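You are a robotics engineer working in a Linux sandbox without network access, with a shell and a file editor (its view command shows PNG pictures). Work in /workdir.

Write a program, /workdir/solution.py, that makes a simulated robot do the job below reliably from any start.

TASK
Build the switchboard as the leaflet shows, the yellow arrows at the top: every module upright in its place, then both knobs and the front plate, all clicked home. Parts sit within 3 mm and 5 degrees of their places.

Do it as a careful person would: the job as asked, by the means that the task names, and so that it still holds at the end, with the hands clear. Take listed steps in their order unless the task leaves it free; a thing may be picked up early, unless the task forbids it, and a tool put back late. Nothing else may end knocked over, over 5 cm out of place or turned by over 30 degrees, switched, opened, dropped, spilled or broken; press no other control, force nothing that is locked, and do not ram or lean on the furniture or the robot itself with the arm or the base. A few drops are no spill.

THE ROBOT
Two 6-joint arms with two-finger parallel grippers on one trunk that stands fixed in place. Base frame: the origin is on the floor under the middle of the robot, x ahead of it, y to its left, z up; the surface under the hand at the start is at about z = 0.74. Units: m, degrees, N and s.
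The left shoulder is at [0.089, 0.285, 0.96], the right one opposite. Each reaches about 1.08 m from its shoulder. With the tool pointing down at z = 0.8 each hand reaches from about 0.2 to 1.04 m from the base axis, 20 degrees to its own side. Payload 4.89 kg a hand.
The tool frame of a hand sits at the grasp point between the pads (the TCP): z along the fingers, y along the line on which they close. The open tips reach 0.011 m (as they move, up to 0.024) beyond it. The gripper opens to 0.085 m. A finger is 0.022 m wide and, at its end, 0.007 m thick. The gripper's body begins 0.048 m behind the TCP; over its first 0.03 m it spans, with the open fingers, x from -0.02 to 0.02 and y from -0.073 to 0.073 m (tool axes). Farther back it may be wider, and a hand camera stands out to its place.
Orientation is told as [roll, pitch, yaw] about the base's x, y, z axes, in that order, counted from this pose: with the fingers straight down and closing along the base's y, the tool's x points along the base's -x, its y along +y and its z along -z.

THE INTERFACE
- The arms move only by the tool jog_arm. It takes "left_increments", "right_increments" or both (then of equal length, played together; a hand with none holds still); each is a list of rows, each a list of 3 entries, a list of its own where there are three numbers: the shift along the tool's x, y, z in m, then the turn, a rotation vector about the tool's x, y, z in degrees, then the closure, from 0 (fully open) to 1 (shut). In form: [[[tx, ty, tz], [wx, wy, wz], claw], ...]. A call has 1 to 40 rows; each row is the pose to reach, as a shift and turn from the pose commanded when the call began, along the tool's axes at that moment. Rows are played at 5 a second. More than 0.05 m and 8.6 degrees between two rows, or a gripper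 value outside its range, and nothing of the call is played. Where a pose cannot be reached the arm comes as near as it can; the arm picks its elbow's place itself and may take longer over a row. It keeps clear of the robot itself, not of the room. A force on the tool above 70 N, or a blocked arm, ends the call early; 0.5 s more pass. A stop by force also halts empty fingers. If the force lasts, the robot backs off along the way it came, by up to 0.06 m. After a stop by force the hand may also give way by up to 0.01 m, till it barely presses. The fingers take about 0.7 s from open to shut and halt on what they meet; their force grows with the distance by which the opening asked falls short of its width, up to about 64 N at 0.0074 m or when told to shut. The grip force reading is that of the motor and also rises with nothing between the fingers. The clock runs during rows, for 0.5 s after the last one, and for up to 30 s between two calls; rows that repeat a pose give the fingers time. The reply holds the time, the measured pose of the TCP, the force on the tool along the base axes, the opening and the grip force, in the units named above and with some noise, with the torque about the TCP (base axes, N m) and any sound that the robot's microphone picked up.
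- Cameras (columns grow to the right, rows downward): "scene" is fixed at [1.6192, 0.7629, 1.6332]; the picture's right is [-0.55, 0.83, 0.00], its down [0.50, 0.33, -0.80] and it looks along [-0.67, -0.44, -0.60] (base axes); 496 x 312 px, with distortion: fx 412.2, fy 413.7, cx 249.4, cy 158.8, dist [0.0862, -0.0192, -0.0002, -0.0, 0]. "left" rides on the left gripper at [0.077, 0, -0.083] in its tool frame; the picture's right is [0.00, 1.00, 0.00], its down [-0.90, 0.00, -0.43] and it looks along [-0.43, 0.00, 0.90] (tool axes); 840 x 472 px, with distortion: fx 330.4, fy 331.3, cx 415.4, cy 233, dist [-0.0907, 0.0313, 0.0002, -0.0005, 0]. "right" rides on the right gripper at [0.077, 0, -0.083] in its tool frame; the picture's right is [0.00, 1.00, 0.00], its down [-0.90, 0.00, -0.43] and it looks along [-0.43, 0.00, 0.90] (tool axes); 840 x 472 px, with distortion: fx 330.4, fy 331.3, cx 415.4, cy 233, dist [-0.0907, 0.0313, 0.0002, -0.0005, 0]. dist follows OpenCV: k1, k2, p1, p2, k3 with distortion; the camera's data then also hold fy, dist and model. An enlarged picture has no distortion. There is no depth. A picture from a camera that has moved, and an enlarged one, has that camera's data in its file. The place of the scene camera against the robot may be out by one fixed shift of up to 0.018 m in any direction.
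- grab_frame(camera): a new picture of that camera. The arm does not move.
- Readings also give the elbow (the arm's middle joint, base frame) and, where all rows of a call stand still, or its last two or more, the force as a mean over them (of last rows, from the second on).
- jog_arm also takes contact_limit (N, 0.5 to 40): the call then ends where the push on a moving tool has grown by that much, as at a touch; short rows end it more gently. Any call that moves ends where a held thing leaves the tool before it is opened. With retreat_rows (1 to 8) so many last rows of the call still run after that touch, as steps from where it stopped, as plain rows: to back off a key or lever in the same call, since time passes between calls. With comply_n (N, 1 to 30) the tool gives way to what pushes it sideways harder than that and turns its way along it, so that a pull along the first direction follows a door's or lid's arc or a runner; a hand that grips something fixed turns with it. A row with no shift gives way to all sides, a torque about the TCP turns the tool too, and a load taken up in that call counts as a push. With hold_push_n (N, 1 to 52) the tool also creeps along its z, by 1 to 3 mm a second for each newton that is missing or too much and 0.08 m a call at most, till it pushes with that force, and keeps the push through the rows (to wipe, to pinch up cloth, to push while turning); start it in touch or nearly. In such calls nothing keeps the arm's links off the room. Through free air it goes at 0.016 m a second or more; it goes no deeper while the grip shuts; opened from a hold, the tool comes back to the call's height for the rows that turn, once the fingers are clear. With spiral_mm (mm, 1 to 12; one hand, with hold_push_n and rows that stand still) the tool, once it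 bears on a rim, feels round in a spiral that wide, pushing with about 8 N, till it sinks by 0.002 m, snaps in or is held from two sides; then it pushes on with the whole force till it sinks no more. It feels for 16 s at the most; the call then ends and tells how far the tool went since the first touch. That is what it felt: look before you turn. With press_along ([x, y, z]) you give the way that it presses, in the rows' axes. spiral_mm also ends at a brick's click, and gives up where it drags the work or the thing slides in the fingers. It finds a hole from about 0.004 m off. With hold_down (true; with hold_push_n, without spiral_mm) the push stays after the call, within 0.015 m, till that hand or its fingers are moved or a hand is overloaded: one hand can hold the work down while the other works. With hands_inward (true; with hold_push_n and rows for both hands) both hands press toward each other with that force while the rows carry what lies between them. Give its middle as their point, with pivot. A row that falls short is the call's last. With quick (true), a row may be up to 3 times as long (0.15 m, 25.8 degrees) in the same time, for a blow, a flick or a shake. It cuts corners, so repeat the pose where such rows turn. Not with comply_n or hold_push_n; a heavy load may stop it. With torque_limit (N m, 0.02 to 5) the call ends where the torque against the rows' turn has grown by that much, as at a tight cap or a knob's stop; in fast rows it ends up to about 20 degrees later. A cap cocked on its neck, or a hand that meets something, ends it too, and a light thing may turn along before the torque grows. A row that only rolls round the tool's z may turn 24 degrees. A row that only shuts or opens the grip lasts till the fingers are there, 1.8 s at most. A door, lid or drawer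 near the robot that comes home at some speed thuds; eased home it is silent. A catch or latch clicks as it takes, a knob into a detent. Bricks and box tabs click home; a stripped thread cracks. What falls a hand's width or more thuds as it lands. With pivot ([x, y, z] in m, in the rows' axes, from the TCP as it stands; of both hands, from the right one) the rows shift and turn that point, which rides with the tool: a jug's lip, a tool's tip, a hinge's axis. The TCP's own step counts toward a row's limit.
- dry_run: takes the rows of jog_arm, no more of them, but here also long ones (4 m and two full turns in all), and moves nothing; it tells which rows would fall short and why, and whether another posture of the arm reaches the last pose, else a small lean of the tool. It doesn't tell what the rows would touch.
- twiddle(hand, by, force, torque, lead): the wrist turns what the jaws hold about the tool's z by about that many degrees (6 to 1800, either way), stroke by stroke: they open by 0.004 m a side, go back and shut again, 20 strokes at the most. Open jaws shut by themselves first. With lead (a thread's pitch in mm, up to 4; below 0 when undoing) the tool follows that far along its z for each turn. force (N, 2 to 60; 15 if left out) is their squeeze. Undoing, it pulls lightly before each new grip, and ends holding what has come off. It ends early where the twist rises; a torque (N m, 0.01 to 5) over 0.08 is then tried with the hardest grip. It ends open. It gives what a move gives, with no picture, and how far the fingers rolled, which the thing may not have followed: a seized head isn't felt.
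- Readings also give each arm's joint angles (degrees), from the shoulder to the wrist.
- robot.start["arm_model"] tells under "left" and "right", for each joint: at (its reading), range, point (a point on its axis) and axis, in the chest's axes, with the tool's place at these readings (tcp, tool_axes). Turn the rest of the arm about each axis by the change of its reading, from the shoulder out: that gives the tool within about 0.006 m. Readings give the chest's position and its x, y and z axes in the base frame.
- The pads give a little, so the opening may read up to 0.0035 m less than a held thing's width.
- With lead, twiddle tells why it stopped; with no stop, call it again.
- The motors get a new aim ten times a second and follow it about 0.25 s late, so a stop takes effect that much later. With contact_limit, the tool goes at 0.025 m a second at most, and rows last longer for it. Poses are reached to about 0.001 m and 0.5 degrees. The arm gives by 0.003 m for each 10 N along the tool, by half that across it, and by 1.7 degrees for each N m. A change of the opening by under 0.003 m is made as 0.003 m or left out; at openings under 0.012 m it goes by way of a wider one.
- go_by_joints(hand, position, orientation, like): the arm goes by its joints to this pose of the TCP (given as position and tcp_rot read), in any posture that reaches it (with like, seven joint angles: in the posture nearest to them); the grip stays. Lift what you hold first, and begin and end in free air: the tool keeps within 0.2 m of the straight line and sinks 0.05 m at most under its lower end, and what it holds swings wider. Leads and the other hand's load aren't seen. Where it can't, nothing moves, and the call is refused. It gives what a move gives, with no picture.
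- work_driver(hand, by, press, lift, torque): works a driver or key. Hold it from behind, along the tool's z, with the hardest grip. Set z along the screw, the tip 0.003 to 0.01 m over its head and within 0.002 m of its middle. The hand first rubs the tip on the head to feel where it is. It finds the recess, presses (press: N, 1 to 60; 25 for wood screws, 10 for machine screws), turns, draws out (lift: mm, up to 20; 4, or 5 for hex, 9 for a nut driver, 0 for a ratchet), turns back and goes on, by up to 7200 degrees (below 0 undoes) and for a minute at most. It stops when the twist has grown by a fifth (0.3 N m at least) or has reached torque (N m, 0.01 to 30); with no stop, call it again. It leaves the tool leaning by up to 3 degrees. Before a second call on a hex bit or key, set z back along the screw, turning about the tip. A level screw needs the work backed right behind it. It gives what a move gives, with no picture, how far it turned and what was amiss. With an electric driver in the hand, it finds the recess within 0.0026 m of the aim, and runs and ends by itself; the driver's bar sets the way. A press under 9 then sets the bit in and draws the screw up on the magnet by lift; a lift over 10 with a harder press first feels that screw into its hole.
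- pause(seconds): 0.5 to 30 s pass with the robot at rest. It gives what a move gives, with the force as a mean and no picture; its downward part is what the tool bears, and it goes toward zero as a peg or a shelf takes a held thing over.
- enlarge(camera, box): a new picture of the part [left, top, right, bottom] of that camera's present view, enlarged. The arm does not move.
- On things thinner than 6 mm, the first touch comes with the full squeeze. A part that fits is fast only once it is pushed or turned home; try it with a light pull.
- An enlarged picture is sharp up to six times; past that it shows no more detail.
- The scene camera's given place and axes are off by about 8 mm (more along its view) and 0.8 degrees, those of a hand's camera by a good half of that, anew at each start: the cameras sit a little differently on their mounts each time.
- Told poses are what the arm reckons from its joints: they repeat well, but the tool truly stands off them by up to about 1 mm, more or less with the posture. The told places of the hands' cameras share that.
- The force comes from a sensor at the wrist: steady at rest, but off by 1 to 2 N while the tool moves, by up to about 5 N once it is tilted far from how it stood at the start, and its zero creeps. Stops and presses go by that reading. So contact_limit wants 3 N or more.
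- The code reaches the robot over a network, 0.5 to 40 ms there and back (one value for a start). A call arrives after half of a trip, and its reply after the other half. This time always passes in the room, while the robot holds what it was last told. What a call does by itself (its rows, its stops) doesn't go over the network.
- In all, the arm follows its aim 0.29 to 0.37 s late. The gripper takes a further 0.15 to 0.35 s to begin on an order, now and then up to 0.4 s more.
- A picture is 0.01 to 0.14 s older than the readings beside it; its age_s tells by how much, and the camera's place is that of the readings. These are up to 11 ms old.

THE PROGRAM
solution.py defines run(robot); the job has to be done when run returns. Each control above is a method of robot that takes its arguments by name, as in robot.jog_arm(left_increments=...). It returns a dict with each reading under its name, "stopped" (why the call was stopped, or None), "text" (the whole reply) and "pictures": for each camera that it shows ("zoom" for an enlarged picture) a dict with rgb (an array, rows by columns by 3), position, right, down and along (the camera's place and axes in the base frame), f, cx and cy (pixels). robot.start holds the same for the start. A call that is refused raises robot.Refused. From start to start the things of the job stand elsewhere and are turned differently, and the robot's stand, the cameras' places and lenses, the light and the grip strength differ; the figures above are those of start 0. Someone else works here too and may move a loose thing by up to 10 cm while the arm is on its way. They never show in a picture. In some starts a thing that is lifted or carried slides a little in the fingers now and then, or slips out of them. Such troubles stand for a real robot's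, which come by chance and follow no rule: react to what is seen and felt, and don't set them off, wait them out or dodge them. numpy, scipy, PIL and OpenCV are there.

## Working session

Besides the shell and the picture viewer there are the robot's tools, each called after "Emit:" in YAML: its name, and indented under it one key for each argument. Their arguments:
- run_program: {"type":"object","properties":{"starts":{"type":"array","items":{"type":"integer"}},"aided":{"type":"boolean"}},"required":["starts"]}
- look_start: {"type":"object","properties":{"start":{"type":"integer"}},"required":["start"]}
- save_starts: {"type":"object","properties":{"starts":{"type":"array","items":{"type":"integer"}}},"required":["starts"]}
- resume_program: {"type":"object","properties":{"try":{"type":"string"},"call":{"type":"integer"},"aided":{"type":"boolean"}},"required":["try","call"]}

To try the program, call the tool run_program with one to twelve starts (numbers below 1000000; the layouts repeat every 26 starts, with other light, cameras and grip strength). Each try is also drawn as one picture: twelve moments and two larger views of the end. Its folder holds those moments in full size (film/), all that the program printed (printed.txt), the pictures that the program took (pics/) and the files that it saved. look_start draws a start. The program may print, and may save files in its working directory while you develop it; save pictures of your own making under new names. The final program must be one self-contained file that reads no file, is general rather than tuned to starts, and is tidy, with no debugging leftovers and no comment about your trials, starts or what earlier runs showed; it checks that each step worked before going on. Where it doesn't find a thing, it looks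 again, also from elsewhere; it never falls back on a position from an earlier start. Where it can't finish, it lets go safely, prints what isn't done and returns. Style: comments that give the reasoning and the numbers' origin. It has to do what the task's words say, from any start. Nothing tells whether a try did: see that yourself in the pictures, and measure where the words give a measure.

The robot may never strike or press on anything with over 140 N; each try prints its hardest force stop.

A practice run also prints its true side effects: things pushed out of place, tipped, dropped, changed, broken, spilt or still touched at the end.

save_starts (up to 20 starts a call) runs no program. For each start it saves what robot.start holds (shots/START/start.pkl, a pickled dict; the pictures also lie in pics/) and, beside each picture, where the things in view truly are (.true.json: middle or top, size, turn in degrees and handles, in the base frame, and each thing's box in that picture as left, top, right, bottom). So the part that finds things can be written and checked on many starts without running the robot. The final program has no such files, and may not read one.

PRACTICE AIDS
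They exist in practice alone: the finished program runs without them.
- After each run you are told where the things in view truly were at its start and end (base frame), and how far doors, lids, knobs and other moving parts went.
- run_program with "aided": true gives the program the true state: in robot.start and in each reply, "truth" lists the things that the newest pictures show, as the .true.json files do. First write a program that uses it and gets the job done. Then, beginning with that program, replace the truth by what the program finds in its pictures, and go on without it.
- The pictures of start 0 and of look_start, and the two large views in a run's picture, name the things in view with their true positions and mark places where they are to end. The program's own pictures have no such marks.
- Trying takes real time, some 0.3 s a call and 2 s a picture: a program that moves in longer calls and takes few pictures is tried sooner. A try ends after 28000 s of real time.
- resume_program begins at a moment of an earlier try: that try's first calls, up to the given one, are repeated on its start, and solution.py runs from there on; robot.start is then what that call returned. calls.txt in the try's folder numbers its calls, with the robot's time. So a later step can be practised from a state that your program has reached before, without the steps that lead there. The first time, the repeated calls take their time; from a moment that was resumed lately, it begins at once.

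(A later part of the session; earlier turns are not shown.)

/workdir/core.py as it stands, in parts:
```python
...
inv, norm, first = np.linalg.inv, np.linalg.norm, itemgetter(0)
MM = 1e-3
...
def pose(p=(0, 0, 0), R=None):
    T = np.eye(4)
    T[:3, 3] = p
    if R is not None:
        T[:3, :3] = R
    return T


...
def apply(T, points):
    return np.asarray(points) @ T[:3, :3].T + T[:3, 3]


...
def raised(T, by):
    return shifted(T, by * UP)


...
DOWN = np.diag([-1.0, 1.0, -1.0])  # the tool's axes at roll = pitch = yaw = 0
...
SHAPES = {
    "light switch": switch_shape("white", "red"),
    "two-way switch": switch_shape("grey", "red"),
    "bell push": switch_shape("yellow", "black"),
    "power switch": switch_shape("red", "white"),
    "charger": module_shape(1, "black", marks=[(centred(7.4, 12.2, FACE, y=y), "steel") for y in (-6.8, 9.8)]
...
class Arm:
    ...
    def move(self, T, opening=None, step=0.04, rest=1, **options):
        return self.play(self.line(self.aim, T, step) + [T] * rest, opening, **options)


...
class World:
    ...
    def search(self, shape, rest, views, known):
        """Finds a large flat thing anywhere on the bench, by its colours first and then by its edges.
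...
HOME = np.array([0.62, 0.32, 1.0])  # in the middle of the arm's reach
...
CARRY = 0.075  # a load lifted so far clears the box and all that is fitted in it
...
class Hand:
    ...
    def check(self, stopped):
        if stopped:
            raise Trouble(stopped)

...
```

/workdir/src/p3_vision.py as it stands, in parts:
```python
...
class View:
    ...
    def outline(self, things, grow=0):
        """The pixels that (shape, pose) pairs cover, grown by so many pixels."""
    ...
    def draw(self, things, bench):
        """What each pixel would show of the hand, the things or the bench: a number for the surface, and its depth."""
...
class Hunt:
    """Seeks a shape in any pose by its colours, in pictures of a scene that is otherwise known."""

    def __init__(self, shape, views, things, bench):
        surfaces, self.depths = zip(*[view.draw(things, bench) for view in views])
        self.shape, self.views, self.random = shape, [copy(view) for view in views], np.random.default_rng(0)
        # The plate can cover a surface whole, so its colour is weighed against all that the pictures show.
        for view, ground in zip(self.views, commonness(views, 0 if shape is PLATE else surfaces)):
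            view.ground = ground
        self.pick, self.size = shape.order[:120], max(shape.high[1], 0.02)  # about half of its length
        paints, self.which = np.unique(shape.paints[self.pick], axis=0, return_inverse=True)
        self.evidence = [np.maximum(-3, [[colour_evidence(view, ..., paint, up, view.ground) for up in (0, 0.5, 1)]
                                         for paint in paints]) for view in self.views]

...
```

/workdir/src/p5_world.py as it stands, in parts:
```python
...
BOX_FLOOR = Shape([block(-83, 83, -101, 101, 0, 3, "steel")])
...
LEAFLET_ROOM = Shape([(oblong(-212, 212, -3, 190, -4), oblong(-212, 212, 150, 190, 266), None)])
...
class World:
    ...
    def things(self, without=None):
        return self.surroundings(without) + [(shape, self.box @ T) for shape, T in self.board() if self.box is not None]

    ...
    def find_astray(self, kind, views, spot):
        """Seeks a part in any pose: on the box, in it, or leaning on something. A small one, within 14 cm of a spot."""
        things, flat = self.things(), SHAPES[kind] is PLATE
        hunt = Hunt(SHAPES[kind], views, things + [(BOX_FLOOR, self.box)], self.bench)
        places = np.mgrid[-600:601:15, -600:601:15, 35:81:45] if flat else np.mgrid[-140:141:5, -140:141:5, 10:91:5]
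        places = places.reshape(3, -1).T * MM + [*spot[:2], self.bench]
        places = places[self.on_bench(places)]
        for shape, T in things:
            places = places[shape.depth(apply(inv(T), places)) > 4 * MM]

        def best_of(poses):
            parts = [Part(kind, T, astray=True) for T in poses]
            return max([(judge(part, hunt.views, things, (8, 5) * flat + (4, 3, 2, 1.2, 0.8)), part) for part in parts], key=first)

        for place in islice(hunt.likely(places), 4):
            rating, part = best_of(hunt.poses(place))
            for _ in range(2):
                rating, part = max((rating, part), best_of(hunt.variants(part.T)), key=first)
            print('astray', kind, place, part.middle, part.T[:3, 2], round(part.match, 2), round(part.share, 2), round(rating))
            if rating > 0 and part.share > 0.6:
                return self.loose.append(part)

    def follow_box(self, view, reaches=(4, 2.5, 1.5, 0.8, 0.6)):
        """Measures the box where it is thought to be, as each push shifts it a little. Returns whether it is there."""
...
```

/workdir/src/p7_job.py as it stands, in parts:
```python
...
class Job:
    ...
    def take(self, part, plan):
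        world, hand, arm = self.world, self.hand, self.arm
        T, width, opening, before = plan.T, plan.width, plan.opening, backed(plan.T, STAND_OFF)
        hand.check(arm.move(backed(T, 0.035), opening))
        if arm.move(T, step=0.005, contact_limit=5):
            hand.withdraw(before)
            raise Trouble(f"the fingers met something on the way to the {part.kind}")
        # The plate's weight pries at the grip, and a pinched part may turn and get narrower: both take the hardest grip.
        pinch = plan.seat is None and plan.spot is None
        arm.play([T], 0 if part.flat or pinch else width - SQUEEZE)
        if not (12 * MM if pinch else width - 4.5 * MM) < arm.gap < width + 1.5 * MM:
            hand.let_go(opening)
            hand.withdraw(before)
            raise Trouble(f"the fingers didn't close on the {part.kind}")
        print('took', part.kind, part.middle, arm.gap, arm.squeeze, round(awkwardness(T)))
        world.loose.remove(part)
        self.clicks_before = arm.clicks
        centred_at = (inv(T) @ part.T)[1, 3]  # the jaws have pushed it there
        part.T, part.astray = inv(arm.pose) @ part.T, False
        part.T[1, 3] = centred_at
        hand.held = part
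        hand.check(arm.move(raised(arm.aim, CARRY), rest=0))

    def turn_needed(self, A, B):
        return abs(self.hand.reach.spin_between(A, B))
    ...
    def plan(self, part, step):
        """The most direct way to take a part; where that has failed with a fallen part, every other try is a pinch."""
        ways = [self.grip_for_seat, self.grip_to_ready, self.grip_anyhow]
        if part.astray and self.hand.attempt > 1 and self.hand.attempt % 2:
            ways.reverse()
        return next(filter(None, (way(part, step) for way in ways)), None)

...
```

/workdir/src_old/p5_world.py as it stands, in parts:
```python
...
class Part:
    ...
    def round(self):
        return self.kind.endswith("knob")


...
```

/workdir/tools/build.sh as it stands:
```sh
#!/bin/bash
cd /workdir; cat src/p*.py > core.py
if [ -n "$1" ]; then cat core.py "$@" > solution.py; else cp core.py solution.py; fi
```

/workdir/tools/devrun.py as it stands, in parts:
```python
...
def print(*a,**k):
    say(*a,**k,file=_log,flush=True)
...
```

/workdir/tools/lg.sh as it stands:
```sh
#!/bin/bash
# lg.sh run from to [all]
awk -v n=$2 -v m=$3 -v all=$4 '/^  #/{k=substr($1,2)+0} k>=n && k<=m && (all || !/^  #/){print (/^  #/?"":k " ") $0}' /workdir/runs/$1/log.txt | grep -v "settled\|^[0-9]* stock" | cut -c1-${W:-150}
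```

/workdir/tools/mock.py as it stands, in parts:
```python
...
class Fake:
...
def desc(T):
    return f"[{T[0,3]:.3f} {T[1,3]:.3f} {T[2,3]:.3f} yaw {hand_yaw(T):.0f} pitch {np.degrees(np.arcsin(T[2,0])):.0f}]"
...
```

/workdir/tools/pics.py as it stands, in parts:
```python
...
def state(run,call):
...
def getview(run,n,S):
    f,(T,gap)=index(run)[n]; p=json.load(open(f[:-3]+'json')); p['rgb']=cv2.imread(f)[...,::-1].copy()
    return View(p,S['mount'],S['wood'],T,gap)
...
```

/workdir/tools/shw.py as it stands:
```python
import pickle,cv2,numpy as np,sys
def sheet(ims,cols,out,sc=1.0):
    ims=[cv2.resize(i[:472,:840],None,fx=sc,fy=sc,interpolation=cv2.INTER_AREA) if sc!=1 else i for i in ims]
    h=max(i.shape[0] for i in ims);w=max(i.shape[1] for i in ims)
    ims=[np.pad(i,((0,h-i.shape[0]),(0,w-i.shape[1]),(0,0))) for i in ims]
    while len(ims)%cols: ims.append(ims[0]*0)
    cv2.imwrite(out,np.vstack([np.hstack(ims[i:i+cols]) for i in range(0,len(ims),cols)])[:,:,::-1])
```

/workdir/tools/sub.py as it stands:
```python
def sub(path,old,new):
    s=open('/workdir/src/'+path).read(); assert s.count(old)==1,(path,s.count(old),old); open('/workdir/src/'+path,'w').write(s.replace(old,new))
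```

View /workdir/view/a.png

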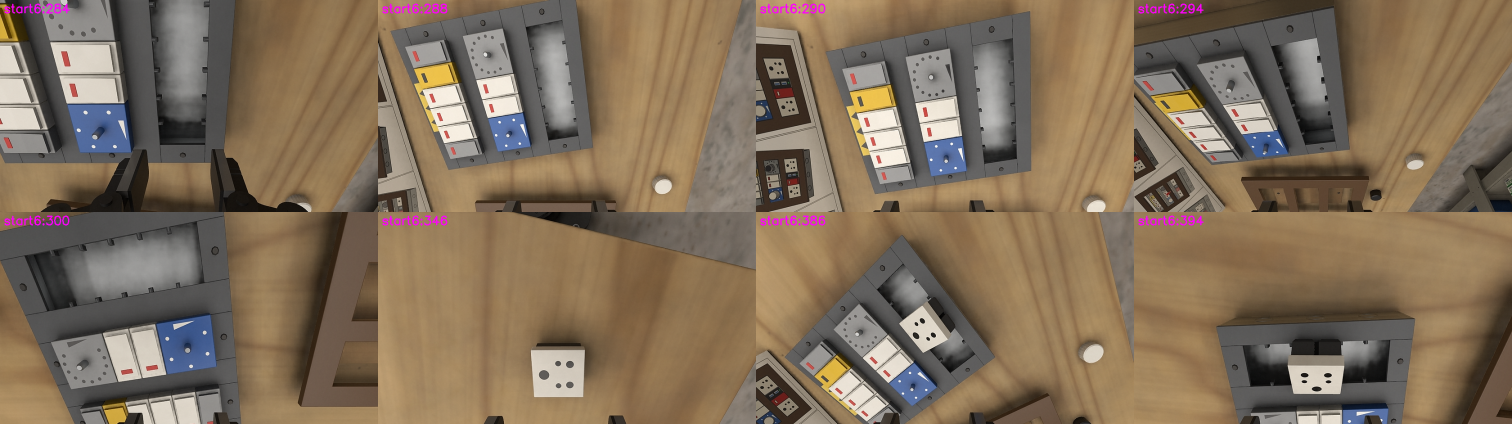

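```bash
cd /workdir/tools && W=170 ./lg.sh 019_start6 280 283 1; cat > c8.py <<'E'
import re,glob,numpy as np
from vis import *
rows=[]
for f in sorted(glob.glob('/workdir/runs/019_start*/log.txt')):
    tr=[];n=0
    for l in open(f):
        if l.startswith('  #'): n=int(l.split()[0][1:]); tr=[]
        if l.startswith('true'): tr.append(np.array(eval(re.search(r'\[.*\]',l)[0])))
        if l.startswith('astray') and 'plate' not in l:
            m=re.match(r'astray (.*?) \[(.*)\] \[(.*)\] \[(.*)\] (\S+) (\S+) (\S+)',l)
            p=np.array(m[3].split(),float); d=min([norm(p-t) for t in tr]+[1])
            rows.append((float(m[7])/(SHAPES[m[1]].areas.sum()*1e6),f[18:-8],n,m[1],p.round(3),m[5],m[6],round(d*1e3)))
for r in sorted(rows,key=first,reverse=True)[:48]: print(round(r[0],2),*r[1:])
E
python3 c8.py
```

```text
  #280 533.9 1 [ 0.0001 -0.0001 -0.0002]  [0.3433, 0.1604, 0.7857] [-0.4, 0.0, 26.0] F [0.0, -0.6, 0.3] [0.1, 0.04, 0.0] 0.0448 58.8
280 took five-pin insert [0.3433 0.1601 0.7554] 0.0448 58.8 0
  #281 534.9 2 [ 0.     -0.0005 -0.075 ]  [0.3438, 0.1596, 0.8607] [-0.4, 0.0, 26.0] F [-0.4, -0.1, -0.3] [0.05, -0.02, 0.0] 0.0335 0.0
  #282 535.3 15 [-0.4561 -0.2271 -0.0014]  [0.3436, 0.1597, 0.8609] [-0.4, 0.0, 26.0] F [0.1, -0.7, -0.2] [0.09, 0.05, 0.0] 0.034 0.0 stopped in row 1 (left hand): the he
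  #283 539.0 15 [-0.4596 -0.2285 -0.0012]  [0.8564, 0.1559, 0.8636] [-0.5, 0.0, 9.1] F [-0.4, -0.4, 0.4] [0.06, -0.02, 0.0] 0.0392 0.1
1.81 start3 371 power switch [0.844 0.193 0.814] 1.85 0.77 1000
1.67 start4 238 fan regulator [0.863 0.238 0.804] 1.36 0.8 1
1.66 start0 331 five-pin insert [0.918 0.262 0.808] 0.98 0.89 1
1.55 start5 243 five-pin insert [0.805 0.396 0.793] 0.97 0.87 1
1.52 start0 399 five-pin insert [0.916 0.293 0.782] 0.99 0.87 0
1.5 start21 566 five-pin insert [0.83  0.332 0.802] 0.84 0.89 1
1.49 start4 399 charger [0.867 0.28  0.813] 1.26 0.8 1
1.46 start3 532 five-pin insert [0.81  0.222 0.816] 0.81 0.89 1
1.34 start25 486 five-pin insert [0.906 0.314 0.804] 0.65 0.89 2
1.33 start6 392 five-pin insert [0.812 0.149 0.793] 0.83 0.86 1
1.28 start25 157 fan regulator [0.846 0.224 0.798] 0.76 0.86 1
1.24 start6 528 black knob [0.812 0.044 0.797] 1.05 0.78 1000
1.19 start5 468 black knob [0.766 0.312 0.797] 1.05 0.78 1000
1.12 start4 55 two-way switch [0.854 0.173 0.795] 0.72 0.8 1
1.11 start5 396 five-pin insert [0.797 0.344 0.811] 0.74 0.78 1
1.09 start1 434 five-pin insert [0.771 0.163 0.803] 0.82 0.79 1
1.04 start25 382 five-pin insert [0.908 0.223 0.8  ] 0.58 0.85 1
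1.04 start5 332 charger [0.766 0.358 0.793] 0.49 0.83 1
1.01 start2 419 black knob [0.77  0.161 0.8  ] 0.42 0.83 1000
0.96 start6 248 dimmer [0.781 0.074 0.806] 0.51 0.83 1
0.89 start21 374 dimmer [0.595 0.208 0.762] 0.68 0.81 1
0.84 start4 464 white knob [0.844 0.264 0.807] 1.02 0.64 2
0.8 start3 319 five-pin insert [0.841 0.28  0.794] 0.47 0.81 2
0.8 start1 208 fan regulator [0.85  0.113 0.797] 0.58 0.77 1
0.68 start3 477 charger [0.805 0.278 0.783] 0.26 0.83 1000
0.66 start21 429 dimmer [0.882 0.277 0.788] 0.19 0.84 1
0.66 start1 326 dimmer [0.82  0.173 0.799] 0.15 0.83 1
0.64 start25 564 black knob [0.815 0.3   0.797] 0.46 0.75 1000
0.6 start2 276 dimmer [0.767 0.195 0.798] 0.24 0.78 1
0.51 start3 239 dimmer [0.762 0.212 0.804] 0.36 0.71 1
0.44 start7 407 light switch [ 0.62  -0.142  0.789] 1.33 0.78 1000
0.42 start21 340 dimmer [0.88  0.276 0.797] 0.39 0.69 1
0.35 start2 56 two-way switch [0.835 0.193 0.764] 0.29 0.74 1
0.35 start25 207 light switch [0.84  0.295 0.764] 0.13 0.78 1
0.34 start0 281 dimmer [0.896 0.293 0.8  ] -0.03 0.78 1
0.32 start7 176 light switch [ 0.615 -0.139  0.791] 1.25 0.57 92
0.26 start7 176 light switch [ 0.622 -0.14   0.805] 0.65 0.68 101
0.26 start3 269 dimmer [0.57  0.162 0.762] 0.23 0.77 1
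0.24 start7 129 light switch [1.274 0.08  0.852] 1.42 0.52 1000
0.19 start5 332 charger [0.58  0.503 0.845] 2.13 0.24 242
0.17 start6 298 five-pin insert [0.863 0.099 0.766] 1.29 0.76 1000
0.15 start7 485 light switch [ 0.622 -0.144  0.793] 0.44 0.79 214
0.15 start0 804 five-pin insert [0.852 0.447 0.842] 1.72 0.32 178
0.13 start5 332 charger [0.59  0.493 0.84 ] 2.09 0.21 227
0.13 start7 148 light switch [ 0.618 -0.144  0.789] 1.11 0.73 97
0.12 start7 471 light switch [ 0.609 -0.138  0.787] 1.01 0.71 222
0.12 start0 680 five-pin insert [0.885 0.446 0.84 ] 1.22 0.49 167
0.12 start5 332 charger [0.603 0.528 0.833] 2.03 0.21 239
```

```bash
cd /workdir/tools && python3 - <<'E'
from sub import sub
sub('p3_vision.py','''    """Seeks a shape in any pose by its colours, in pictures of a scene that is otherwise known."""

    def __init__(self, shape, views, things, bench):''','''    """Seeks a shape in any pose by its colours, in pictures of a scene that is known but for the `gaudy` things."""

    def __init__(self, shape, views, things, gaudy, bench):''')
sub('p3_vision.py','''            view.ground = ground
''','''            view.ground = np.where(view.outline(gaudy, 15), 0, ground)
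''')
sub('p5_world.py','''things + [(BOX_FLOOR, self.box)], self.bench)''','''things + [(BOX_FLOOR, self.box)], [(LEAFLET_ROOM, self.leaflet)], self.bench)''')
sub('p5_world.py','''            if rating > 0 and part.share > 0.6:''','''            if rating > 0.2 * part.shape.areas.sum() / MM ** 2 and part.share > 0.6:  # chance likenesses stay below this''')
sub('p7_job.py','''        hand.check(arm.move(raised(arm.aim, CARRY), rest=0))

    def turn_needed''','''        height = apply(arm.pose @ part.T, part.shape.corners)[:, 2].min() - world.bench
        hand.check(arm.move(raised(arm.aim, CARRY if part.flat else max(0.035, CARRY - height)), rest=0))

    def turn_needed''')
E
cd ..; tools/build.sh tools/devrun.py tools/drops.py; cd tools; cat > c9.py <<'E'
from pics import *
from mock import Fake,desc
import time
np.set_printoptions(precision=3,suppress=True,linewidth=200)
def case(run,call,ns,kind,spot=None):
    W,S=state(run,call); W.loose=[p for p in W.loose if not p.astray]
    V=[getview(run,n,S) for n in ns]
    W.follow_box(V[0],(6,4,2.5,1.5,0.8))
    W.find_astray(kind,V,W.box[:3,3] if spot is None else spot)
    part=[p for p in W.loose if p.astray]
    if part:
        J=Job(Fake()); J.world=J.hand.world=W; J.arm.aim=J.arm.pose=pose(HOME,DOWN); step=[s for s in J.to_do if s.kind==kind][0]
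        t=time.time(); g=J.plan(part[0],step); print('  plan',g and (desc(g.T),g.width,g.seat is not None,g.spot is not None),time.time()-t)
    return V,part
ims=[]
for a in [('019_start7',89,(97,99,101,103),'light switch'),('019_start7',329,(337,339,341,343),'light switch'),('019_start3',637,range(645,658,2),'front plate'),('019_start21',669,range(685,698,2),'front plate'),('019_start25',677,range(693,706,2),'front plate')]:
    V,p=case(*a); ims+=[draw(v,[(q.shape,q.T) for q in p]) for v in (V[:3] if len(V)<5 else V[5:6])]
sheet(ims,3,'/workdir/view/a.png',0.5)
E
python3 c9.py
```

```text
box [0.89 0.99] [ 0.934 -0.282] 0.18
astray light switch [0.821 0.049 0.785] [0.832 0.052 0.746] [-0.247 -0.969 -0.029] -0.11 0.55 -1084
astray light switch [0.836 0.044 0.75 ] [0.843 0.053 0.75 ] [-0.21  -0.955 -0.209] -0.12 0.44 -2022
astray light switch [0.871 0.039 0.75 ] [0.88  0.059 0.764] [ 0.899  0.435 -0.058] -0.56 0.31 -2174
astray light switch [0.871 0.104 0.775] [0.883 0.089 0.754] [ 0.256 -0.829 -0.497] -0.01 0.4 -850
box [0.86 0.99] [ 0.049 -0.256] 0.12
astray light switch [0.775 0.053 0.83 ] [0.761 0.043 0.817] [-0.187 -0.982 -0.027] -2.23 0.28 -14237
astray light switch [0.755 0.098 0.79 ] [0.736 0.083 0.763] [-0.084 -0.96  -0.265] 0.02 0.39 -405
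astray light switch [0.765 0.168 0.775] [0.761 0.212 0.745] [ 0.052 -0.891 -0.451] 0.0 0.0 0
astray light switch [0.795 0.033 0.78 ] [ 0.813 -0.012  0.771] [ 0.644  0.365 -0.672] 0.56 0.47 2
box [0. 0.] [0. 0.] 0.0
astray front plate [0.877 0.301 0.821] [0.818 0.205 0.805] [ 0.004 -0.001  1.   ] 1.09 0.88 130216
  plan ('[0.816 0.238 0.828 yaw 4 pitch 0]', 0.019100000000000002, True, False) 0.012748479843139648
box [0. 0.] [0. 0.] 0.0
astray front plate [0.828 0.279 0.82 ] [0.922 0.314 0.803] [0.012 0.019 1.   ] 1.17 0.87 103542
  plan ('[0.897 0.336 0.827 yaw 49 pitch 1]', 0.019100000000000002, True, False) 0.011566162109375
box [0. 0.] [0. 0.] 0.0
astray front plate [0.866 0.289 0.82 ] [0.854 0.25  0.803] [ 0.013 -0.027  1.   ] 1.33 0.9 141826
  plan ('[0.822 0.246 0.827 yaw -83 pitch 2]', 0.019100000000000002, True, False) 0.010783195495605469
```

View /workdir/view/a.png

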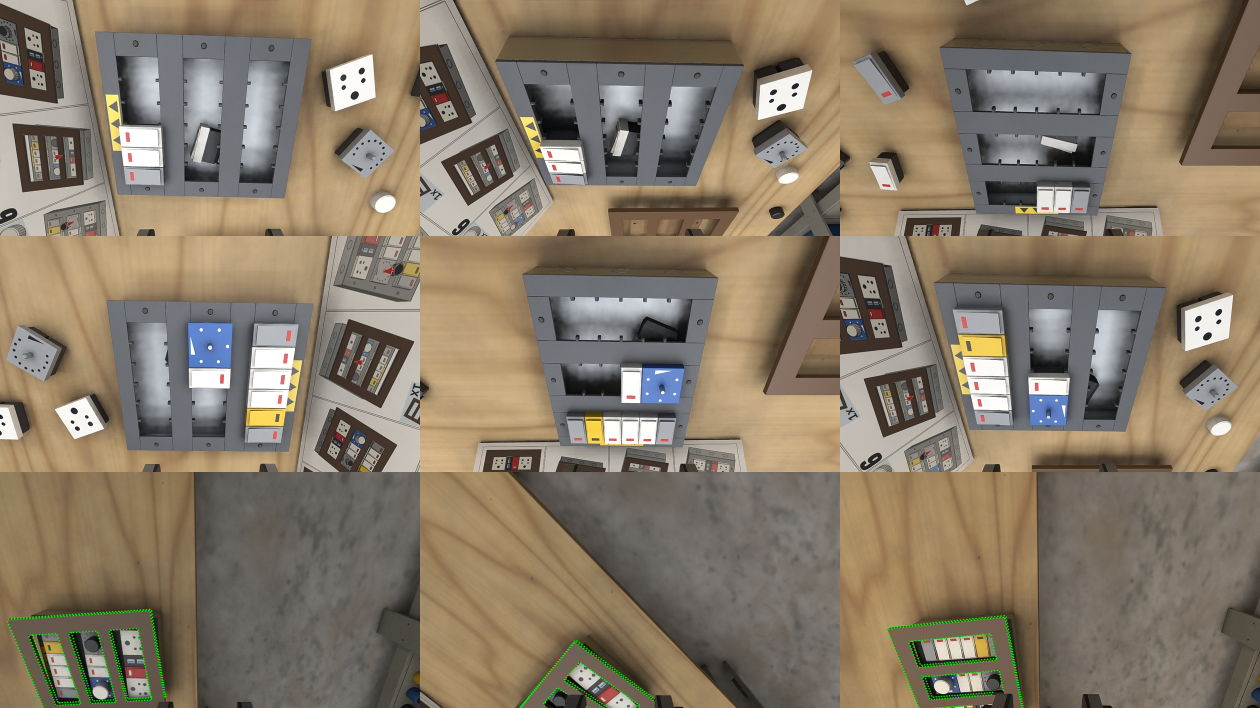

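```bash
cd /workdir && tools/build.sh tools/devrun.py && python3 -c "import solution"
```

```text
(no output)
```

Emit:
run_program:
  starts: [26,27,28,29,30,31,32,33,34,35,36,37]

```text
start 26: the program ran to its end; ended at 753 s after 421 calls; force stops 0; side effects: none; picture: runs/020_start26/film.png
truly, at the start (base frame, m): switchboard box middle [0.863, 0.237, 0.763], turned 179.0 degrees; two-way switch middle [0.575, 0.314, 0.758], turned 167.0 degrees; light switch middle [0.716, 0.324, 0.758], turned -165.0 degrees; light switch middle [0.559, 0.22, 0.758], turned -151.0 degrees; light switch middle [0.778, 0.05, 0.758], turned 171.0 degrees; bell push middle [0.31, 0.224, 0.751], turned -45.0 degrees; two-way switch middle [0.495, 0.216, 0.751], turned 34.0 degrees; fan regulator middle [0.677, 0.163, 0.762], turned -84.0 degrees; light switch middle [0.609, 0.008, 0.758], turned -178.0 degrees; light switch middle [0.523, 0.313, 0.758], turned 155.0 degrees; light dimmer middle [0.514, -0.011, 0.762], turned 109.0 degrees; five-pin insert middle [0.645, 0.233, 0.756], turned -92.0 degrees; power switch middle [0.428, 0.243, 0.758], turned -179.0 degrees; phone charger insert middle [0.701, -0.058, 0.75], turned -97.0 degrees; five-pin insert middle [0.371, 0.146, 0.756], turned 64.0 degrees; white fan knob middle [1.024, 0.296, 0.748], turned -63.0 degrees
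truly, at the end (base frame, m): switchboard box middle [0.873, 0.237, 0.763], turned 180.0 degrees; two-way switch middle [0.929, 0.171, 0.783], turned 180.0 degrees; light switch middle [0.884, 0.171, 0.783], turned 180.0 degrees; light switch middle [0.884, 0.237, 0.783], turned 180.0 degrees; light switch middle [0.861, 0.171, 0.783], turned 180.0 degrees; bell push middle [0.839, 0.171, 0.783], turned 180.0 degrees; two-way switch middle [0.816, 0.171, 0.783], turned 180.0 degrees; fan regulator middle [0.918, 0.237, 0.787], turned 180.0 degrees; light switch middle [0.862, 0.237, 0.783], turned 180.0 degrees; light switch middle [0.906, 0.171, 0.783], turned 180.0 degrees; light dimmer middle [0.828, 0.237, 0.787], turned 180.0 degrees; five-pin insert middle [0.918, 0.303, 0.781], turned 180.0 degrees; power switch middle [0.884, 0.303, 0.783], turned 180.0 degrees; phone charger insert middle [0.862, 0.303, 0.781], turned 180.0 degrees; five-pin insert middle [0.828, 0.303, 0.781], turned 180.0 degrees; white fan knob middle [0.918, 0.237, 0.806], turned -67.0 degrees

start 27: the program ran to its end; ended at 799 s after 434 calls; force stops 0; side effects: none; picture: runs/020_start27/film.png
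truly, at the start (base frame, m): switchboard box middle [0.86, 0.078, 0.763], turned -170.0 degrees; two-way switch middle [0.561, 0.28, 0.758], turned 142.0 degrees; light switch middle [0.69, 0.299, 0.751], turned 177.0 degrees; light switch middle [0.504, 0.184, 0.758], turned 169.0 degrees; light switch middle [0.667, 0.106, 0.758], turned 139.0 degrees; bell push middle [0.545, -0.056, 0.751], turned -29.0 degrees; two-way switch middle [0.386, 0.137, 0.751], turned 31.0 degrees; fan regulator middle [0.373, 0.284, 0.762], turned 138.0 degrees; light switch middle [0.547, 0.037, 0.751], turned 92.0 degrees; light switch middle [0.489, 0.307, 0.758], turned -158.0 degrees; light dimmer middle [0.618, -0.027, 0.762], turned -84.0 degrees; five-pin insert middle [0.568, 0.126, 0.756], turned 154.0 degrees; power switch middle [0.452, 0.193, 0.758], turned 168.0 degrees; phone charger insert middle [0.691, 0.179, 0.75], turned 47.0 degrees; five-pin insert middle [0.843, 0.278, 0.756], turned -81.0 degrees; white fan knob middle [0.902, 0.253, 0.748], turned -173.0 degrees
truly, at the end (base frame, m): switchboard box middle [0.833, 0.091, 0.763], turned -169.0 degrees; two-way switch middle [0.901, 0.036, 0.783], turned -170.0 degrees; light switch middle [0.822, 0.089, 0.783], turned -169.0 degrees; light switch middle [0.879, 0.032, 0.783], turned -169.0 degrees; light switch middle [0.834, 0.024, 0.783], turned -169.0 degrees; bell push middle [0.812, 0.02, 0.783], turned -170.0 degrees; two-way switch middle [0.79, 0.016, 0.783], turned -169.0 degrees; fan regulator middle [0.878, 0.099, 0.787], turned -169.0 degrees; light switch middle [0.844, 0.093, 0.783], turned -169.0 degrees; light switch middle [0.857, 0.028, 0.783], turned -169.0 degrees; light dimmer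 middle [0.789, 0.083, 0.787], turned -169.0 degrees; five-pin insert middle [0.866, 0.164, 0.781], turned -169.0 degrees; power switch middle [0.832, 0.158, 0.783], turned -169.0 degrees; phone charger insert middle [0.81, 0.154, 0.781], turned -169.0 degrees; five-pin insert middle [0.777, 0.147, 0.781], turned -169.0 degrees; white fan knob middle [0.878, 0.099, 0.806], turned -165.0 degrees

start 28: the program ran to its end; ended at 716 s after 415 calls; force stops 0; side effects: none; picture: runs/020_start28/film.png
truly, at the start (base frame, m): switchboard box middle [0.804, 0.195, 0.763], turned -177.0 degrees; two-way switch middle [0.575, 0.171, 0.758], turned -156.0 degrees; light switch middle [0.666, 0.331, 0.758], turned -173.0 degrees; light switch middle [0.524, -0.005, 0.758], turned 166.0 degrees; light switch middle [0.638, 0.137, 0.751], turned -33.0 degrees; bell push middle [0.464, 0.042, 0.751], turned -3.0 degrees; two-way switch middle [0.4, 0.133, 0.758], turned 177.0 degrees; fan regulator middle [0.732, 0.011, 0.762], turned 80.0 degrees; light switch middle [0.586, -0.034, 0.758], turned 171.0 degrees; light switch middle [0.496, 0.3, 0.758], turned 149.0 degrees; light dimmer middle [0.423, 0.283, 0.762], turned 122.0 degrees; five-pin insert middle [0.587, 0.309, 0.756], turned -130.0 degrees; power switch middle [0.446, 0.211, 0.758], turned 146.0 degrees; phone charger insert middle [0.819, -0.01, 0.75], turned 50.0 degrees; five-pin insert middle [0.344, 0.234, 0.756], turned -146.0 degrees; white fan knob middle [0.978, 0.279, 0.748], turned 144.0 degrees
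truly, at the end (base frame, m): switchboard box middle [0.804, 0.247, 0.763], turned -176.0 degrees; two-way switch middle [0.864, 0.185, 0.783], turned -176.0 degrees; light switch middle [0.815, 0.248, 0.783], turned -176.0 degrees; light switch middle [0.797, 0.181, 0.783], turned -176.0 degrees; light switch middle [0.793, 0.247, 0.783], turned -176.0 degrees; bell push middle [0.774, 0.179, 0.783], turned -176.0 degrees; two-way switch middle [0.752, 0.178, 0.783], turned -176.0 degrees; fan regulator middle [0.849, 0.25, 0.787], turned -176.0 degrees; light switch middle [0.842, 0.184, 0.783], turned -177.0 degrees; light switch middle [0.819, 0.182, 0.783], turned -176.0 degrees; light dimmer middle [0.759, 0.244, 0.787], turned -176.0 degrees; five-pin insert middle [0.755, 0.31, 0.781], turned -176.0 degrees; power switch middle [0.811, 0.314, 0.783], turned -176.0 degrees; phone charger insert middle [0.789, 0.312, 0.781], turned -177.0 degrees; five-pin insert middle [0.845, 0.316, 0.781], turned -176.0 degrees; white fan knob middle [0.849, 0.25, 0.806], turned 148.0 degrees

start 29: the program ran to its end; ended at 718 s after 386 calls; force stops 0; side effects: none; picture: runs/020_start29/film.png
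truly, at the start (base frame, m): switchboard box middle [0.805, 0.212, 0.763], turned 179.0 degrees; two-way switch middle [0.649, 0.194, 0.758], turned -153.0 degrees; light switch middle [0.675, 0.284, 0.758], turned 160.0 degrees; light switch middle [0.479, 0.069, 0.758], turned -164.0 degrees; light switch middle [0.78, -0.038, 0.758], turned 167.0 degrees; bell push middle [0.407, 0.047, 0.751], turned 41.0 degrees; two-way switch middle [0.386, 0.169, 0.751], turned -44.0 degrees; fan regulator middle [0.605, 0.294, 0.762], turned -129.0 degrees; light switch middle [0.579, 0.16, 0.758], turned 152.0 degrees; light switch middle [0.524, 0.334, 0.758], turned -168.0 degrees; light dimmer middle [0.756, 0.039, 0.762], turned 65.0 degrees; five-pin insert middle [0.438, 0.315, 0.756], turned -73.0 degrees; power switch middle [0.477, 0.222, 0.758], turned 147.0 degrees; phone charger insert middle [0.849, 0.052, 0.75], turned -18.0 degrees; five-pin insert middle [0.546, -0.032, 0.756], turned -79.0 degrees; white fan knob middle [0.959, 0.225, 0.748], turned -82.0 degrees
truly, at the end (base frame, m): switchboard box middle [0.812, 0.21, 0.763], turned 179.0 degrees; two-way switch middle [0.867, 0.144, 0.783], turned 179.0 degrees; light switch middle [0.845, 0.144, 0.783], turned 179.0 degrees; light switch middle [0.8, 0.145, 0.783], turned 179.0 degrees; light switch middle [0.822, 0.144, 0.783], turned 179.0 degrees; bell push middle [0.777, 0.145, 0.783], turned 179.0 degrees; two-way switch middle [0.755, 0.145, 0.783], turned 179.0 degrees; fan regulator middle [0.857, 0.21, 0.787], turned 179.0 degrees; light switch middle [0.801, 0.211, 0.783], turned 179.0 degrees; light switch middle [0.823, 0.21, 0.783], turned 179.0 degrees; light dimmer middle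 [0.767, 0.211, 0.787], turned 179.0 degrees; five-pin insert middle [0.768, 0.277, 0.781], turned 179.0 degrees; power switch middle [0.824, 0.276, 0.783], turned 179.0 degrees; phone charger insert middle [0.801, 0.277, 0.781], turned 179.0 degrees; five-pin insert middle [0.858, 0.276, 0.781], turned 179.0 degrees; white fan knob middle [0.857, 0.21, 0.806], turned -77.0 degrees

start 30: the simulator could not run this start; take another

start 31: the program ran to its end; ended at 647 s after 388 calls; force stops 0; side effects: none; picture: runs/020_start31/film.png
truly, at the start (base frame, m): switchboard box middle [0.819, 0.32, 0.763], turned -136.0 degrees; two-way switch middle [0.679, 0.166, 0.758], turned -142.0 degrees; light switch middle [0.678, 0.273, 0.751], turned 33.0 degrees; light switch middle [0.687, 0.005, 0.751], turned -117.0 degrees; light switch middle [0.756, 0.17, 0.758], turned -128.0 degrees; bell push middle [0.556, 0.049, 0.751], turned -161.0 degrees; two-way switch middle [0.601, -0.025, 0.758], turned -126.0 degrees; fan regulator middle [0.538, 0.266, 0.762], turned -56.0 degrees; light switch middle [0.727, 0.065, 0.758], turned -154.0 degrees; light switch middle [0.514, 0.184, 0.758], turned -129.0 degrees; light dimmer middle [0.809, -0.008, 0.762], turned 50.0 degrees; five-pin insert middle [0.723, 0.472, 0.756], turned -134.0 degrees; power switch middle [0.596, 0.154, 0.758], turned -154.0 degrees; phone charger insert middle [0.889, 0.44, 0.75], turned -153.0 degrees; five-pin insert middle [0.463, 0.154, 0.756], turned -131.0 degrees; white fan knob middle [0.863, 0.55, 0.748], turned -155.0 degrees
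truly, at the end (base frame, m): switchboard box middle [0.828, 0.32, 0.763], turned -136.0 degrees; two-way switch middle [0.834, 0.234, 0.783], turned -135.0 degrees; light switch middle [0.836, 0.328, 0.783], turned -136.0 degrees; light switch middle [0.82, 0.312, 0.783], turned -135.0 degrees; light switch middle [0.898, 0.297, 0.783], turned -136.0 degrees; bell push middle [0.85, 0.25, 0.783], turned -135.0 degrees; two-way switch middle [0.915, 0.313, 0.783], turned -136.0 degrees; fan regulator middle [0.86, 0.352, 0.787], turned -136.0 degrees; light switch middle [0.882, 0.281, 0.783], turned -135.0 degrees; light switch middle [0.866, 0.265, 0.783], turned -135.0 degrees; light dimmer middle [0.796, 0.289, 0.787], turned -136.0 degrees; five-pin insert middle [0.814, 0.399, 0.781], turned -136.0 degrees; power switch middle [0.79, 0.375, 0.783], turned -136.0 degrees; phone charger insert middle [0.774, 0.359, 0.781], turned -135.0 degrees; five-pin insert middle [0.75, 0.336, 0.781], turned -135.0 degrees; white fan knob middle [0.86, 0.352, 0.806], turned -138.0 degrees

start 32: the program ran to its end; ended at 922 s after 483 calls; force stops 0; side effects: none; picture: runs/020_start32/film.png
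truly, at the start (base frame, m): switchboard box middle [0.819, 0.084, 0.763], turned -171.0 degrees; two-way switch middle [0.562, 0.214, 0.758], turned -159.0 degrees; light switch middle [0.715, 0.325, 0.758], turned -175.0 degrees; light switch middle [0.533, 0.085, 0.758], turned -162.0 degrees; light switch middle [0.637, 0.023, 0.758], turned 172.0 degrees; bell push middle [0.628, 0.214, 0.751], turned 45.0 degrees; two-way switch middle [0.456, 0.056, 0.751], turned 56.0 degrees; fan regulator middle [0.743, 0.253, 0.762], turned -98.0 degrees; light switch middle [0.661, -0.057, 0.758], turned -175.0 degrees; light switch middle [0.559, 0.312, 0.751], turned -139.0 degrees; light dimmer middle [0.431, 0.277, 0.762], turned -104.0 degrees; five-pin insert middle [0.646, 0.122, 0.756], turned 10.0 degrees; power switch middle [0.471, 0.197, 0.758], turned 162.0 degrees; phone charger insert middle [0.487, 0.338, 0.75], turned -89.0 degrees; five-pin insert middle [0.343, 0.16, 0.756], turned -154.0 degrees; white fan knob middle [0.969, 0.323, 0.748], turned 42.0 degrees
truly, at the end (base frame, m): switchboard box middle [0.827, 0.081, 0.763], turned -171.0 degrees; two-way switch middle [0.893, 0.024, 0.783], turned -171.0 degrees; light switch middle [0.871, 0.021, 0.783], turned -171.0 degrees; light switch middle [0.849, 0.017, 0.783], turned -171.0 degrees; light switch middle [0.839, 0.083, 0.783], turned -171.0 degrees; bell push middle [0.804, 0.011, 0.783], turned -171.0 degrees; two-way switch middle [0.782, 0.007, 0.783], turned -171.0 degrees; fan regulator middle [0.872, 0.088, 0.787], turned -171.0 degrees; light switch middle [0.826, 0.014, 0.783], turned -171.0 degrees; light switch middle [0.816, 0.079, 0.783], turned -171.0 degrees; light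 dimmer middle [0.783, 0.074, 0.787], turned -171.0 degrees; five-pin insert middle [0.773, 0.139, 0.781], turned -171.0 degrees; power switch middle [0.828, 0.148, 0.783], turned -171.0 degrees; phone charger insert middle [0.806, 0.144, 0.781], turned -171.0 degrees; five-pin insert middle [0.862, 0.153, 0.781], turned -171.0 degrees; white fan knob middle [0.872, 0.088, 0.806], turned 49.0 degrees

start 33: the program ran to its end; ended at 642 s after 365 calls; force stops 0; side effects: none; picture: runs/020_start33/film.png
truly, at the start (base frame, m): switchboard box middle [0.804, 0.046, 0.763], turned 178.0 degrees; two-way switch middle [0.647, 0.118, 0.758], turned -162.0 degrees; light switch middle [0.595, 0.198, 0.758], turned -172.0 degrees; light switch middle [0.528, 0.106, 0.751], turned 22.0 degrees; light switch middle [0.65, 0.006, 0.758], turned 163.0 degrees; bell push middle [0.346, 0.286, 0.751], turned 138.0 degrees; two-way switch middle [0.444, 0.256, 0.758], turned 163.0 degrees; fan regulator middle [0.456, -0.091, 0.762], turned 135.0 degrees; light switch middle [0.603, -0.003, 0.758], turned 174.0 degrees; light switch middle [0.525, 0.301, 0.758], turned -159.0 degrees; light dimmer middle [0.843, 0.246, 0.762], turned 55.0 degrees; five-pin insert middle [0.764, 0.208, 0.756], turned -70.0 degrees; power switch middle [0.499, 0.207, 0.758], turned -167.0 degrees; phone charger insert middle [0.524, 0.015, 0.75], turned 33.0 degrees; five-pin insert middle [0.758, 0.317, 0.756], turned 88.0 degrees; white fan knob middle [0.92, 0.3, 0.748], turned -142.0 degrees
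truly, at the end (base frame, m): switchboard box middle [0.817, 0.043, 0.763], turned 178.0 degrees; two-way switch middle [0.871, -0.024, 0.783], turned 178.0 degrees; light switch middle [0.849, -0.024, 0.783], turned 178.0 degrees; light switch middle [0.806, 0.044, 0.783], turned 178.0 degrees; light switch middle [0.804, -0.022, 0.783], turned 178.0 degrees; bell push middle [0.781, -0.022, 0.783], turned 178.0 degrees; two-way switch middle [0.759, -0.021, 0.783], turned 178.0 degrees; fan regulator middle [0.862, 0.042, 0.787], turned 178.0 degrees; light switch middle [0.826, -0.023, 0.783], turned 178.0 degrees; light switch middle [0.828, 0.043, 0.783], turned 178.0 degrees; light dimmer middle [0.772, 0.045, 0.787], turned 178.0 degrees; five-pin insert middle [0.864, 0.108, 0.781], turned 178.0 degrees; power switch middle [0.83, 0.109, 0.783], turned 178.0 degrees; phone charger insert middle [0.808, 0.109, 0.781], turned 178.0 degrees; five-pin insert middle [0.774, 0.111, 0.781], turned 178.0 degrees; white fan knob middle [0.862, 0.042, 0.806], turned -147.0 degrees

start 34: the program ran to its end; ended at 855 s after 437 calls; force stops 0; side effects: none; picture: runs/020_start34/film.png
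truly, at the start (base frame, m): switchboard box middle [0.84, 0.177, 0.763], turned -175.0 degrees; two-way switch middle [0.525, 0.269, 0.751], turned -6.0 degrees; light switch middle [0.585, 0.288, 0.758], turned 166.0 degrees; light switch middle [0.523, 0.139, 0.758], turned 170.0 degrees; light switch middle [0.695, 0.071, 0.751], turned -129.0 degrees; bell push middle [0.31, 0.232, 0.751], turned -28.0 degrees; two-way switch middle [0.406, 0.089, 0.758], turned 174.0 degrees; fan regulator middle [0.405, 0.331, 0.762], turned -115.0 degrees; light switch middle [0.575, 0.191, 0.758], turned 170.0 degrees; light switch middle [0.531, 0.351, 0.758], turned 175.0 degrees; light dimmer middle [0.765, 0.356, 0.762], turned 45.0 degrees; five-pin insert middle [0.603, 0.381, 0.756], turned -58.0 degrees; power switch middle [0.418, 0.259, 0.758], turned 154.0 degrees; phone charger insert middle [0.653, 0.188, 0.75], turned -125.0 degrees; five-pin insert middle [0.577, -0.03, 0.756], turned -152.0 degrees; white fan knob middle [0.998, 0.377, 0.748], turned 165.0 degrees
truly, at the end (base frame, m): switchboard box middle [0.844, 0.176, 0.763], turned -175.0 degrees; two-way switch middle [0.794, 0.105, 0.783], turned -175.0 degrees; light switch middle [0.862, 0.111, 0.783], turned -175.0 degrees; light switch middle [0.839, 0.109, 0.783], turned -175.0 degrees; light switch middle [0.833, 0.175, 0.783], turned -175.0 degrees; bell push middle [0.817, 0.107, 0.783], turned -175.0 degrees; two-way switch middle [0.906, 0.115, 0.783], turned -175.0 degrees; fan regulator middle [0.889, 0.18, 0.787], turned -175.0 degrees; light switch middle [0.856, 0.177, 0.783], turned -175.0 degrees; light switch middle [0.884, 0.113, 0.783], turned -175.0 degrees; light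 dimmer middle [0.8, 0.172, 0.787], turned -175.0 degrees; five-pin insert middle [0.883, 0.246, 0.781], turned -175.0 degrees; power switch middle [0.85, 0.243, 0.783], turned -175.0 degrees; phone charger insert middle [0.827, 0.241, 0.781], turned -175.0 degrees; five-pin insert middle [0.794, 0.238, 0.781], turned -175.0 degrees; white fan knob middle [0.889, 0.18, 0.806], turned 174.0 degrees

start 35: the program ran to its end; ended at 712 s after 389 calls; force stops 0; side effects: none; picture: runs/020_start35/film.png
truly, at the start (base frame, m): switchboard box middle [0.843, 0.25, 0.763], turned -179.0 degrees; two-way switch middle [0.573, 0.193, 0.758], turned 163.0 degrees; light switch middle [0.668, 0.346, 0.751], turned 151.0 degrees; light switch middle [0.521, 0.251, 0.758], turned 159.0 degrees; light switch middle [0.681, 0.102, 0.751], turned -5.0 degrees; bell push middle [0.358, 0.371, 0.751], turned -56.0 degrees; two-way switch middle [0.445, 0.295, 0.758], turned -146.0 degrees; fan regulator middle [0.591, 0.355, 0.762], turned 26.0 degrees; light switch middle [0.542, 0.087, 0.758], turned 177.0 degrees; light switch middle [0.521, 0.38, 0.758], turned -176.0 degrees; light dimmer middle [0.686, 0.023, 0.762], turned -107.0 degrees; five-pin insert middle [0.541, 0.006, 0.756], turned -46.0 degrees; power switch middle [0.462, 0.362, 0.758], turned 175.0 degrees; phone charger insert middle [0.769, 0.089, 0.75], turned -104.0 degrees; five-pin insert middle [0.662, 0.21, 0.756], turned -100.0 degrees; white fan knob middle [1.001, 0.355, 0.748], turned 8.0 degrees
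truly, at the end (base frame, m): switchboard box middle [0.849, 0.249, 0.763], turned -179.0 degrees; two-way switch middle [0.794, 0.181, 0.783], turned -179.0 degrees; light switch middle [0.837, 0.248, 0.783], turned -178.0 degrees; light switch middle [0.839, 0.183, 0.783], turned -179.0 degrees; light switch middle [0.86, 0.249, 0.783], turned -179.0 degrees; bell push middle [0.817, 0.182, 0.783], turned -179.0 degrees; two-way switch middle [0.906, 0.184, 0.783], turned -179.0 degrees; fan regulator middle [0.894, 0.25, 0.787], turned -178.0 degrees; light switch middle [0.884, 0.184, 0.783], turned -179.0 degrees; light switch middle [0.862, 0.183, 0.783], turned -179.0 degrees; light dimmer middle [0.804, 0.248, 0.787], turned -179.0 degrees; five-pin insert middle [0.892, 0.316, 0.781], turned -179.0 degrees; power switch middle [0.858, 0.315, 0.783], turned -179.0 degrees; phone charger insert middle [0.836, 0.314, 0.781], turned -178.0 degrees; five-pin insert middle [0.802, 0.314, 0.781], turned -179.0 degrees; white fan knob middle [0.894, 0.25, 0.806], turned 7.0 degrees

start 36: the program ran to its end; ended at 715 s after 397 calls; force stops 0; side effects: none; picture: runs/020_start36/film.png
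truly, at the start (base frame, m): switchboard box middle [0.857, 0.153, 0.763], turned 96.0 degrees; two-way switch middle [0.652, 0.205, 0.758], turned -166.0 degrees; light switch middle [0.654, 0.315, 0.758], turned -168.0 degrees; light switch middle [0.481, 0.037, 0.758], turned -149.0 degrees; light switch middle [0.578, 0.143, 0.758], turned 144.0 degrees; bell push middle [0.775, 0.319, 0.751], turned 79.0 degrees; two-way switch middle [0.406, 0.153, 0.758], turned 163.0 degrees; fan regulator middle [0.697, 0.138, 0.762], turned -165.0 degrees; light switch middle [0.627, 0.064, 0.751], turned -32.0 degrees; light switch middle [0.593, 0.318, 0.751], turned -162.0 degrees; light dimmer middle [0.53, 0.23, 0.762], turned -20.0 degrees; five-pin insert middle [0.402, 0.3, 0.756], turned 115.0 degrees; power switch middle [0.45, 0.228, 0.758], turned -177.0 degrees; phone charger insert middle [0.848, 0.304, 0.75], turned 149.0 degrees; five-pin insert middle [0.305, 0.143, 0.756], turned 2.0 degrees; white fan knob middle [1.034, 0.296, 0.748], turned -164.0 degrees
truly, at the end (base frame, m): switchboard box middle [0.831, 0.166, 0.763], turned 96.0 degrees; two-way switch middle [0.76, 0.215, 0.783], turned 96.0 degrees; light switch middle [0.764, 0.171, 0.783], turned 96.0 degrees; light switch middle [0.767, 0.148, 0.783], turned 96.0 degrees; light switch middle [0.769, 0.126, 0.783], turned 96.0 degrees; bell push middle [0.762, 0.193, 0.783], turned 96.0 degrees; two-way switch middle [0.771, 0.103, 0.783], turned 96.0 degrees; fan regulator middle [0.836, 0.121, 0.787], turned 96.0 degrees; light switch middle [0.83, 0.177, 0.783], turned 96.0 degrees; light switch middle [0.832, 0.155, 0.783], turned 96.0 degrees; light dimmer middle [0.827, 0.211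, 0.787], turned 96.0 degrees; five-pin insert middle [0.892, 0.218, 0.781], turned 96.0 degrees; power switch middle [0.898, 0.162, 0.783], turned 96.0 degrees; phone charger insert middle [0.896, 0.184, 0.781], turned 96.0 degrees; five-pin insert middle [0.901, 0.128, 0.781], turned 96.0 degrees; white fan knob middle [0.836, 0.121, 0.806], turned -161.0 degrees

start 37: the program ran to its end; ended at 687 s after 374 calls; force stops 0; side effects: none; picture: runs/020_start37/film.png
truly, at the start (base frame, m): switchboard box middle [0.847, 0.334, 0.763], turned -49.0 degrees; two-way switch middle [0.668, 0.129, 0.758], turned -126.0 degrees; light switch middle [0.706, 0.412, 0.758], turned -125.0 degrees; light switch middle [0.631, 0.046, 0.758], turned -148.0 degrees; light switch middle [0.791, 0.155, 0.751], turned -68.0 degrees; bell push middle [0.749, -0.034, 0.751], turned 76.0 degrees; two-way switch middle [0.566, 0.175, 0.758], turned -135.0 degrees; fan regulator middle [0.459, 0.046, 0.762], turned -41.0 degrees; light switch middle [0.718, 0.185, 0.758], turned -134.0 degrees; light switch middle [0.589, 0.315, 0.758], turned -158.0 degrees; light dimmer middle [0.607, -0.057, 0.762], turned 104.0 degrees; five-pin insert middle [0.399, 0.164, 0.756], turned -178.0 degrees; power switch middle [0.485, 0.119, 0.758], turned -165.0 degrees; phone charger insert middle [0.719, 0.041, 0.75], turned 29.0 degrees; five-pin insert middle [0.639, 0.377, 0.756], turned 48.0 degrees; white fan knob middle [0.851, 0.565, 0.748], turned -133.0 degrees
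truly, at the end (base frame, m): switchboard box middle [0.855, 0.336, 0.763], turned -50.0 degrees; two-way switch middle [0.869, 0.421, 0.783], turned -50.0 degrees; light switch middle [0.884, 0.404, 0.783], turned -49.0 degrees; light switch middle [0.898, 0.387, 0.783], turned -50.0 degrees; light switch middle [0.863, 0.327, 0.783], turned -50.0 degrees; bell push middle [0.927, 0.353, 0.783], turned -49.0 degrees; two-way switch middle [0.942, 0.336, 0.783], turned -50.0 degrees; fan regulator middle [0.826, 0.37, 0.787], turned -50.0 degrees; light switch middle [0.848, 0.344, 0.783], turned -49.0 degrees; light switch middle [0.913, 0.37, 0.783], turned -50.0 degrees; light dimmer middle [0.884, 0.301, 0.787], turned -49.0 degrees; five-pin insert middle [0.776, 0.327, 0.781], turned -50.0 degrees; power switch middle [0.798, 0.301, 0.783], turned -49.0 degrees; phone charger insert middle [0.812, 0.284, 0.781], turned -49.0 degrees; five-pin insert middle [0.834, 0.259, 0.781], turned -49.0 degrees; white fan knob middle [0.826, 0.37, 0.806], turned -122.0 degrees
```

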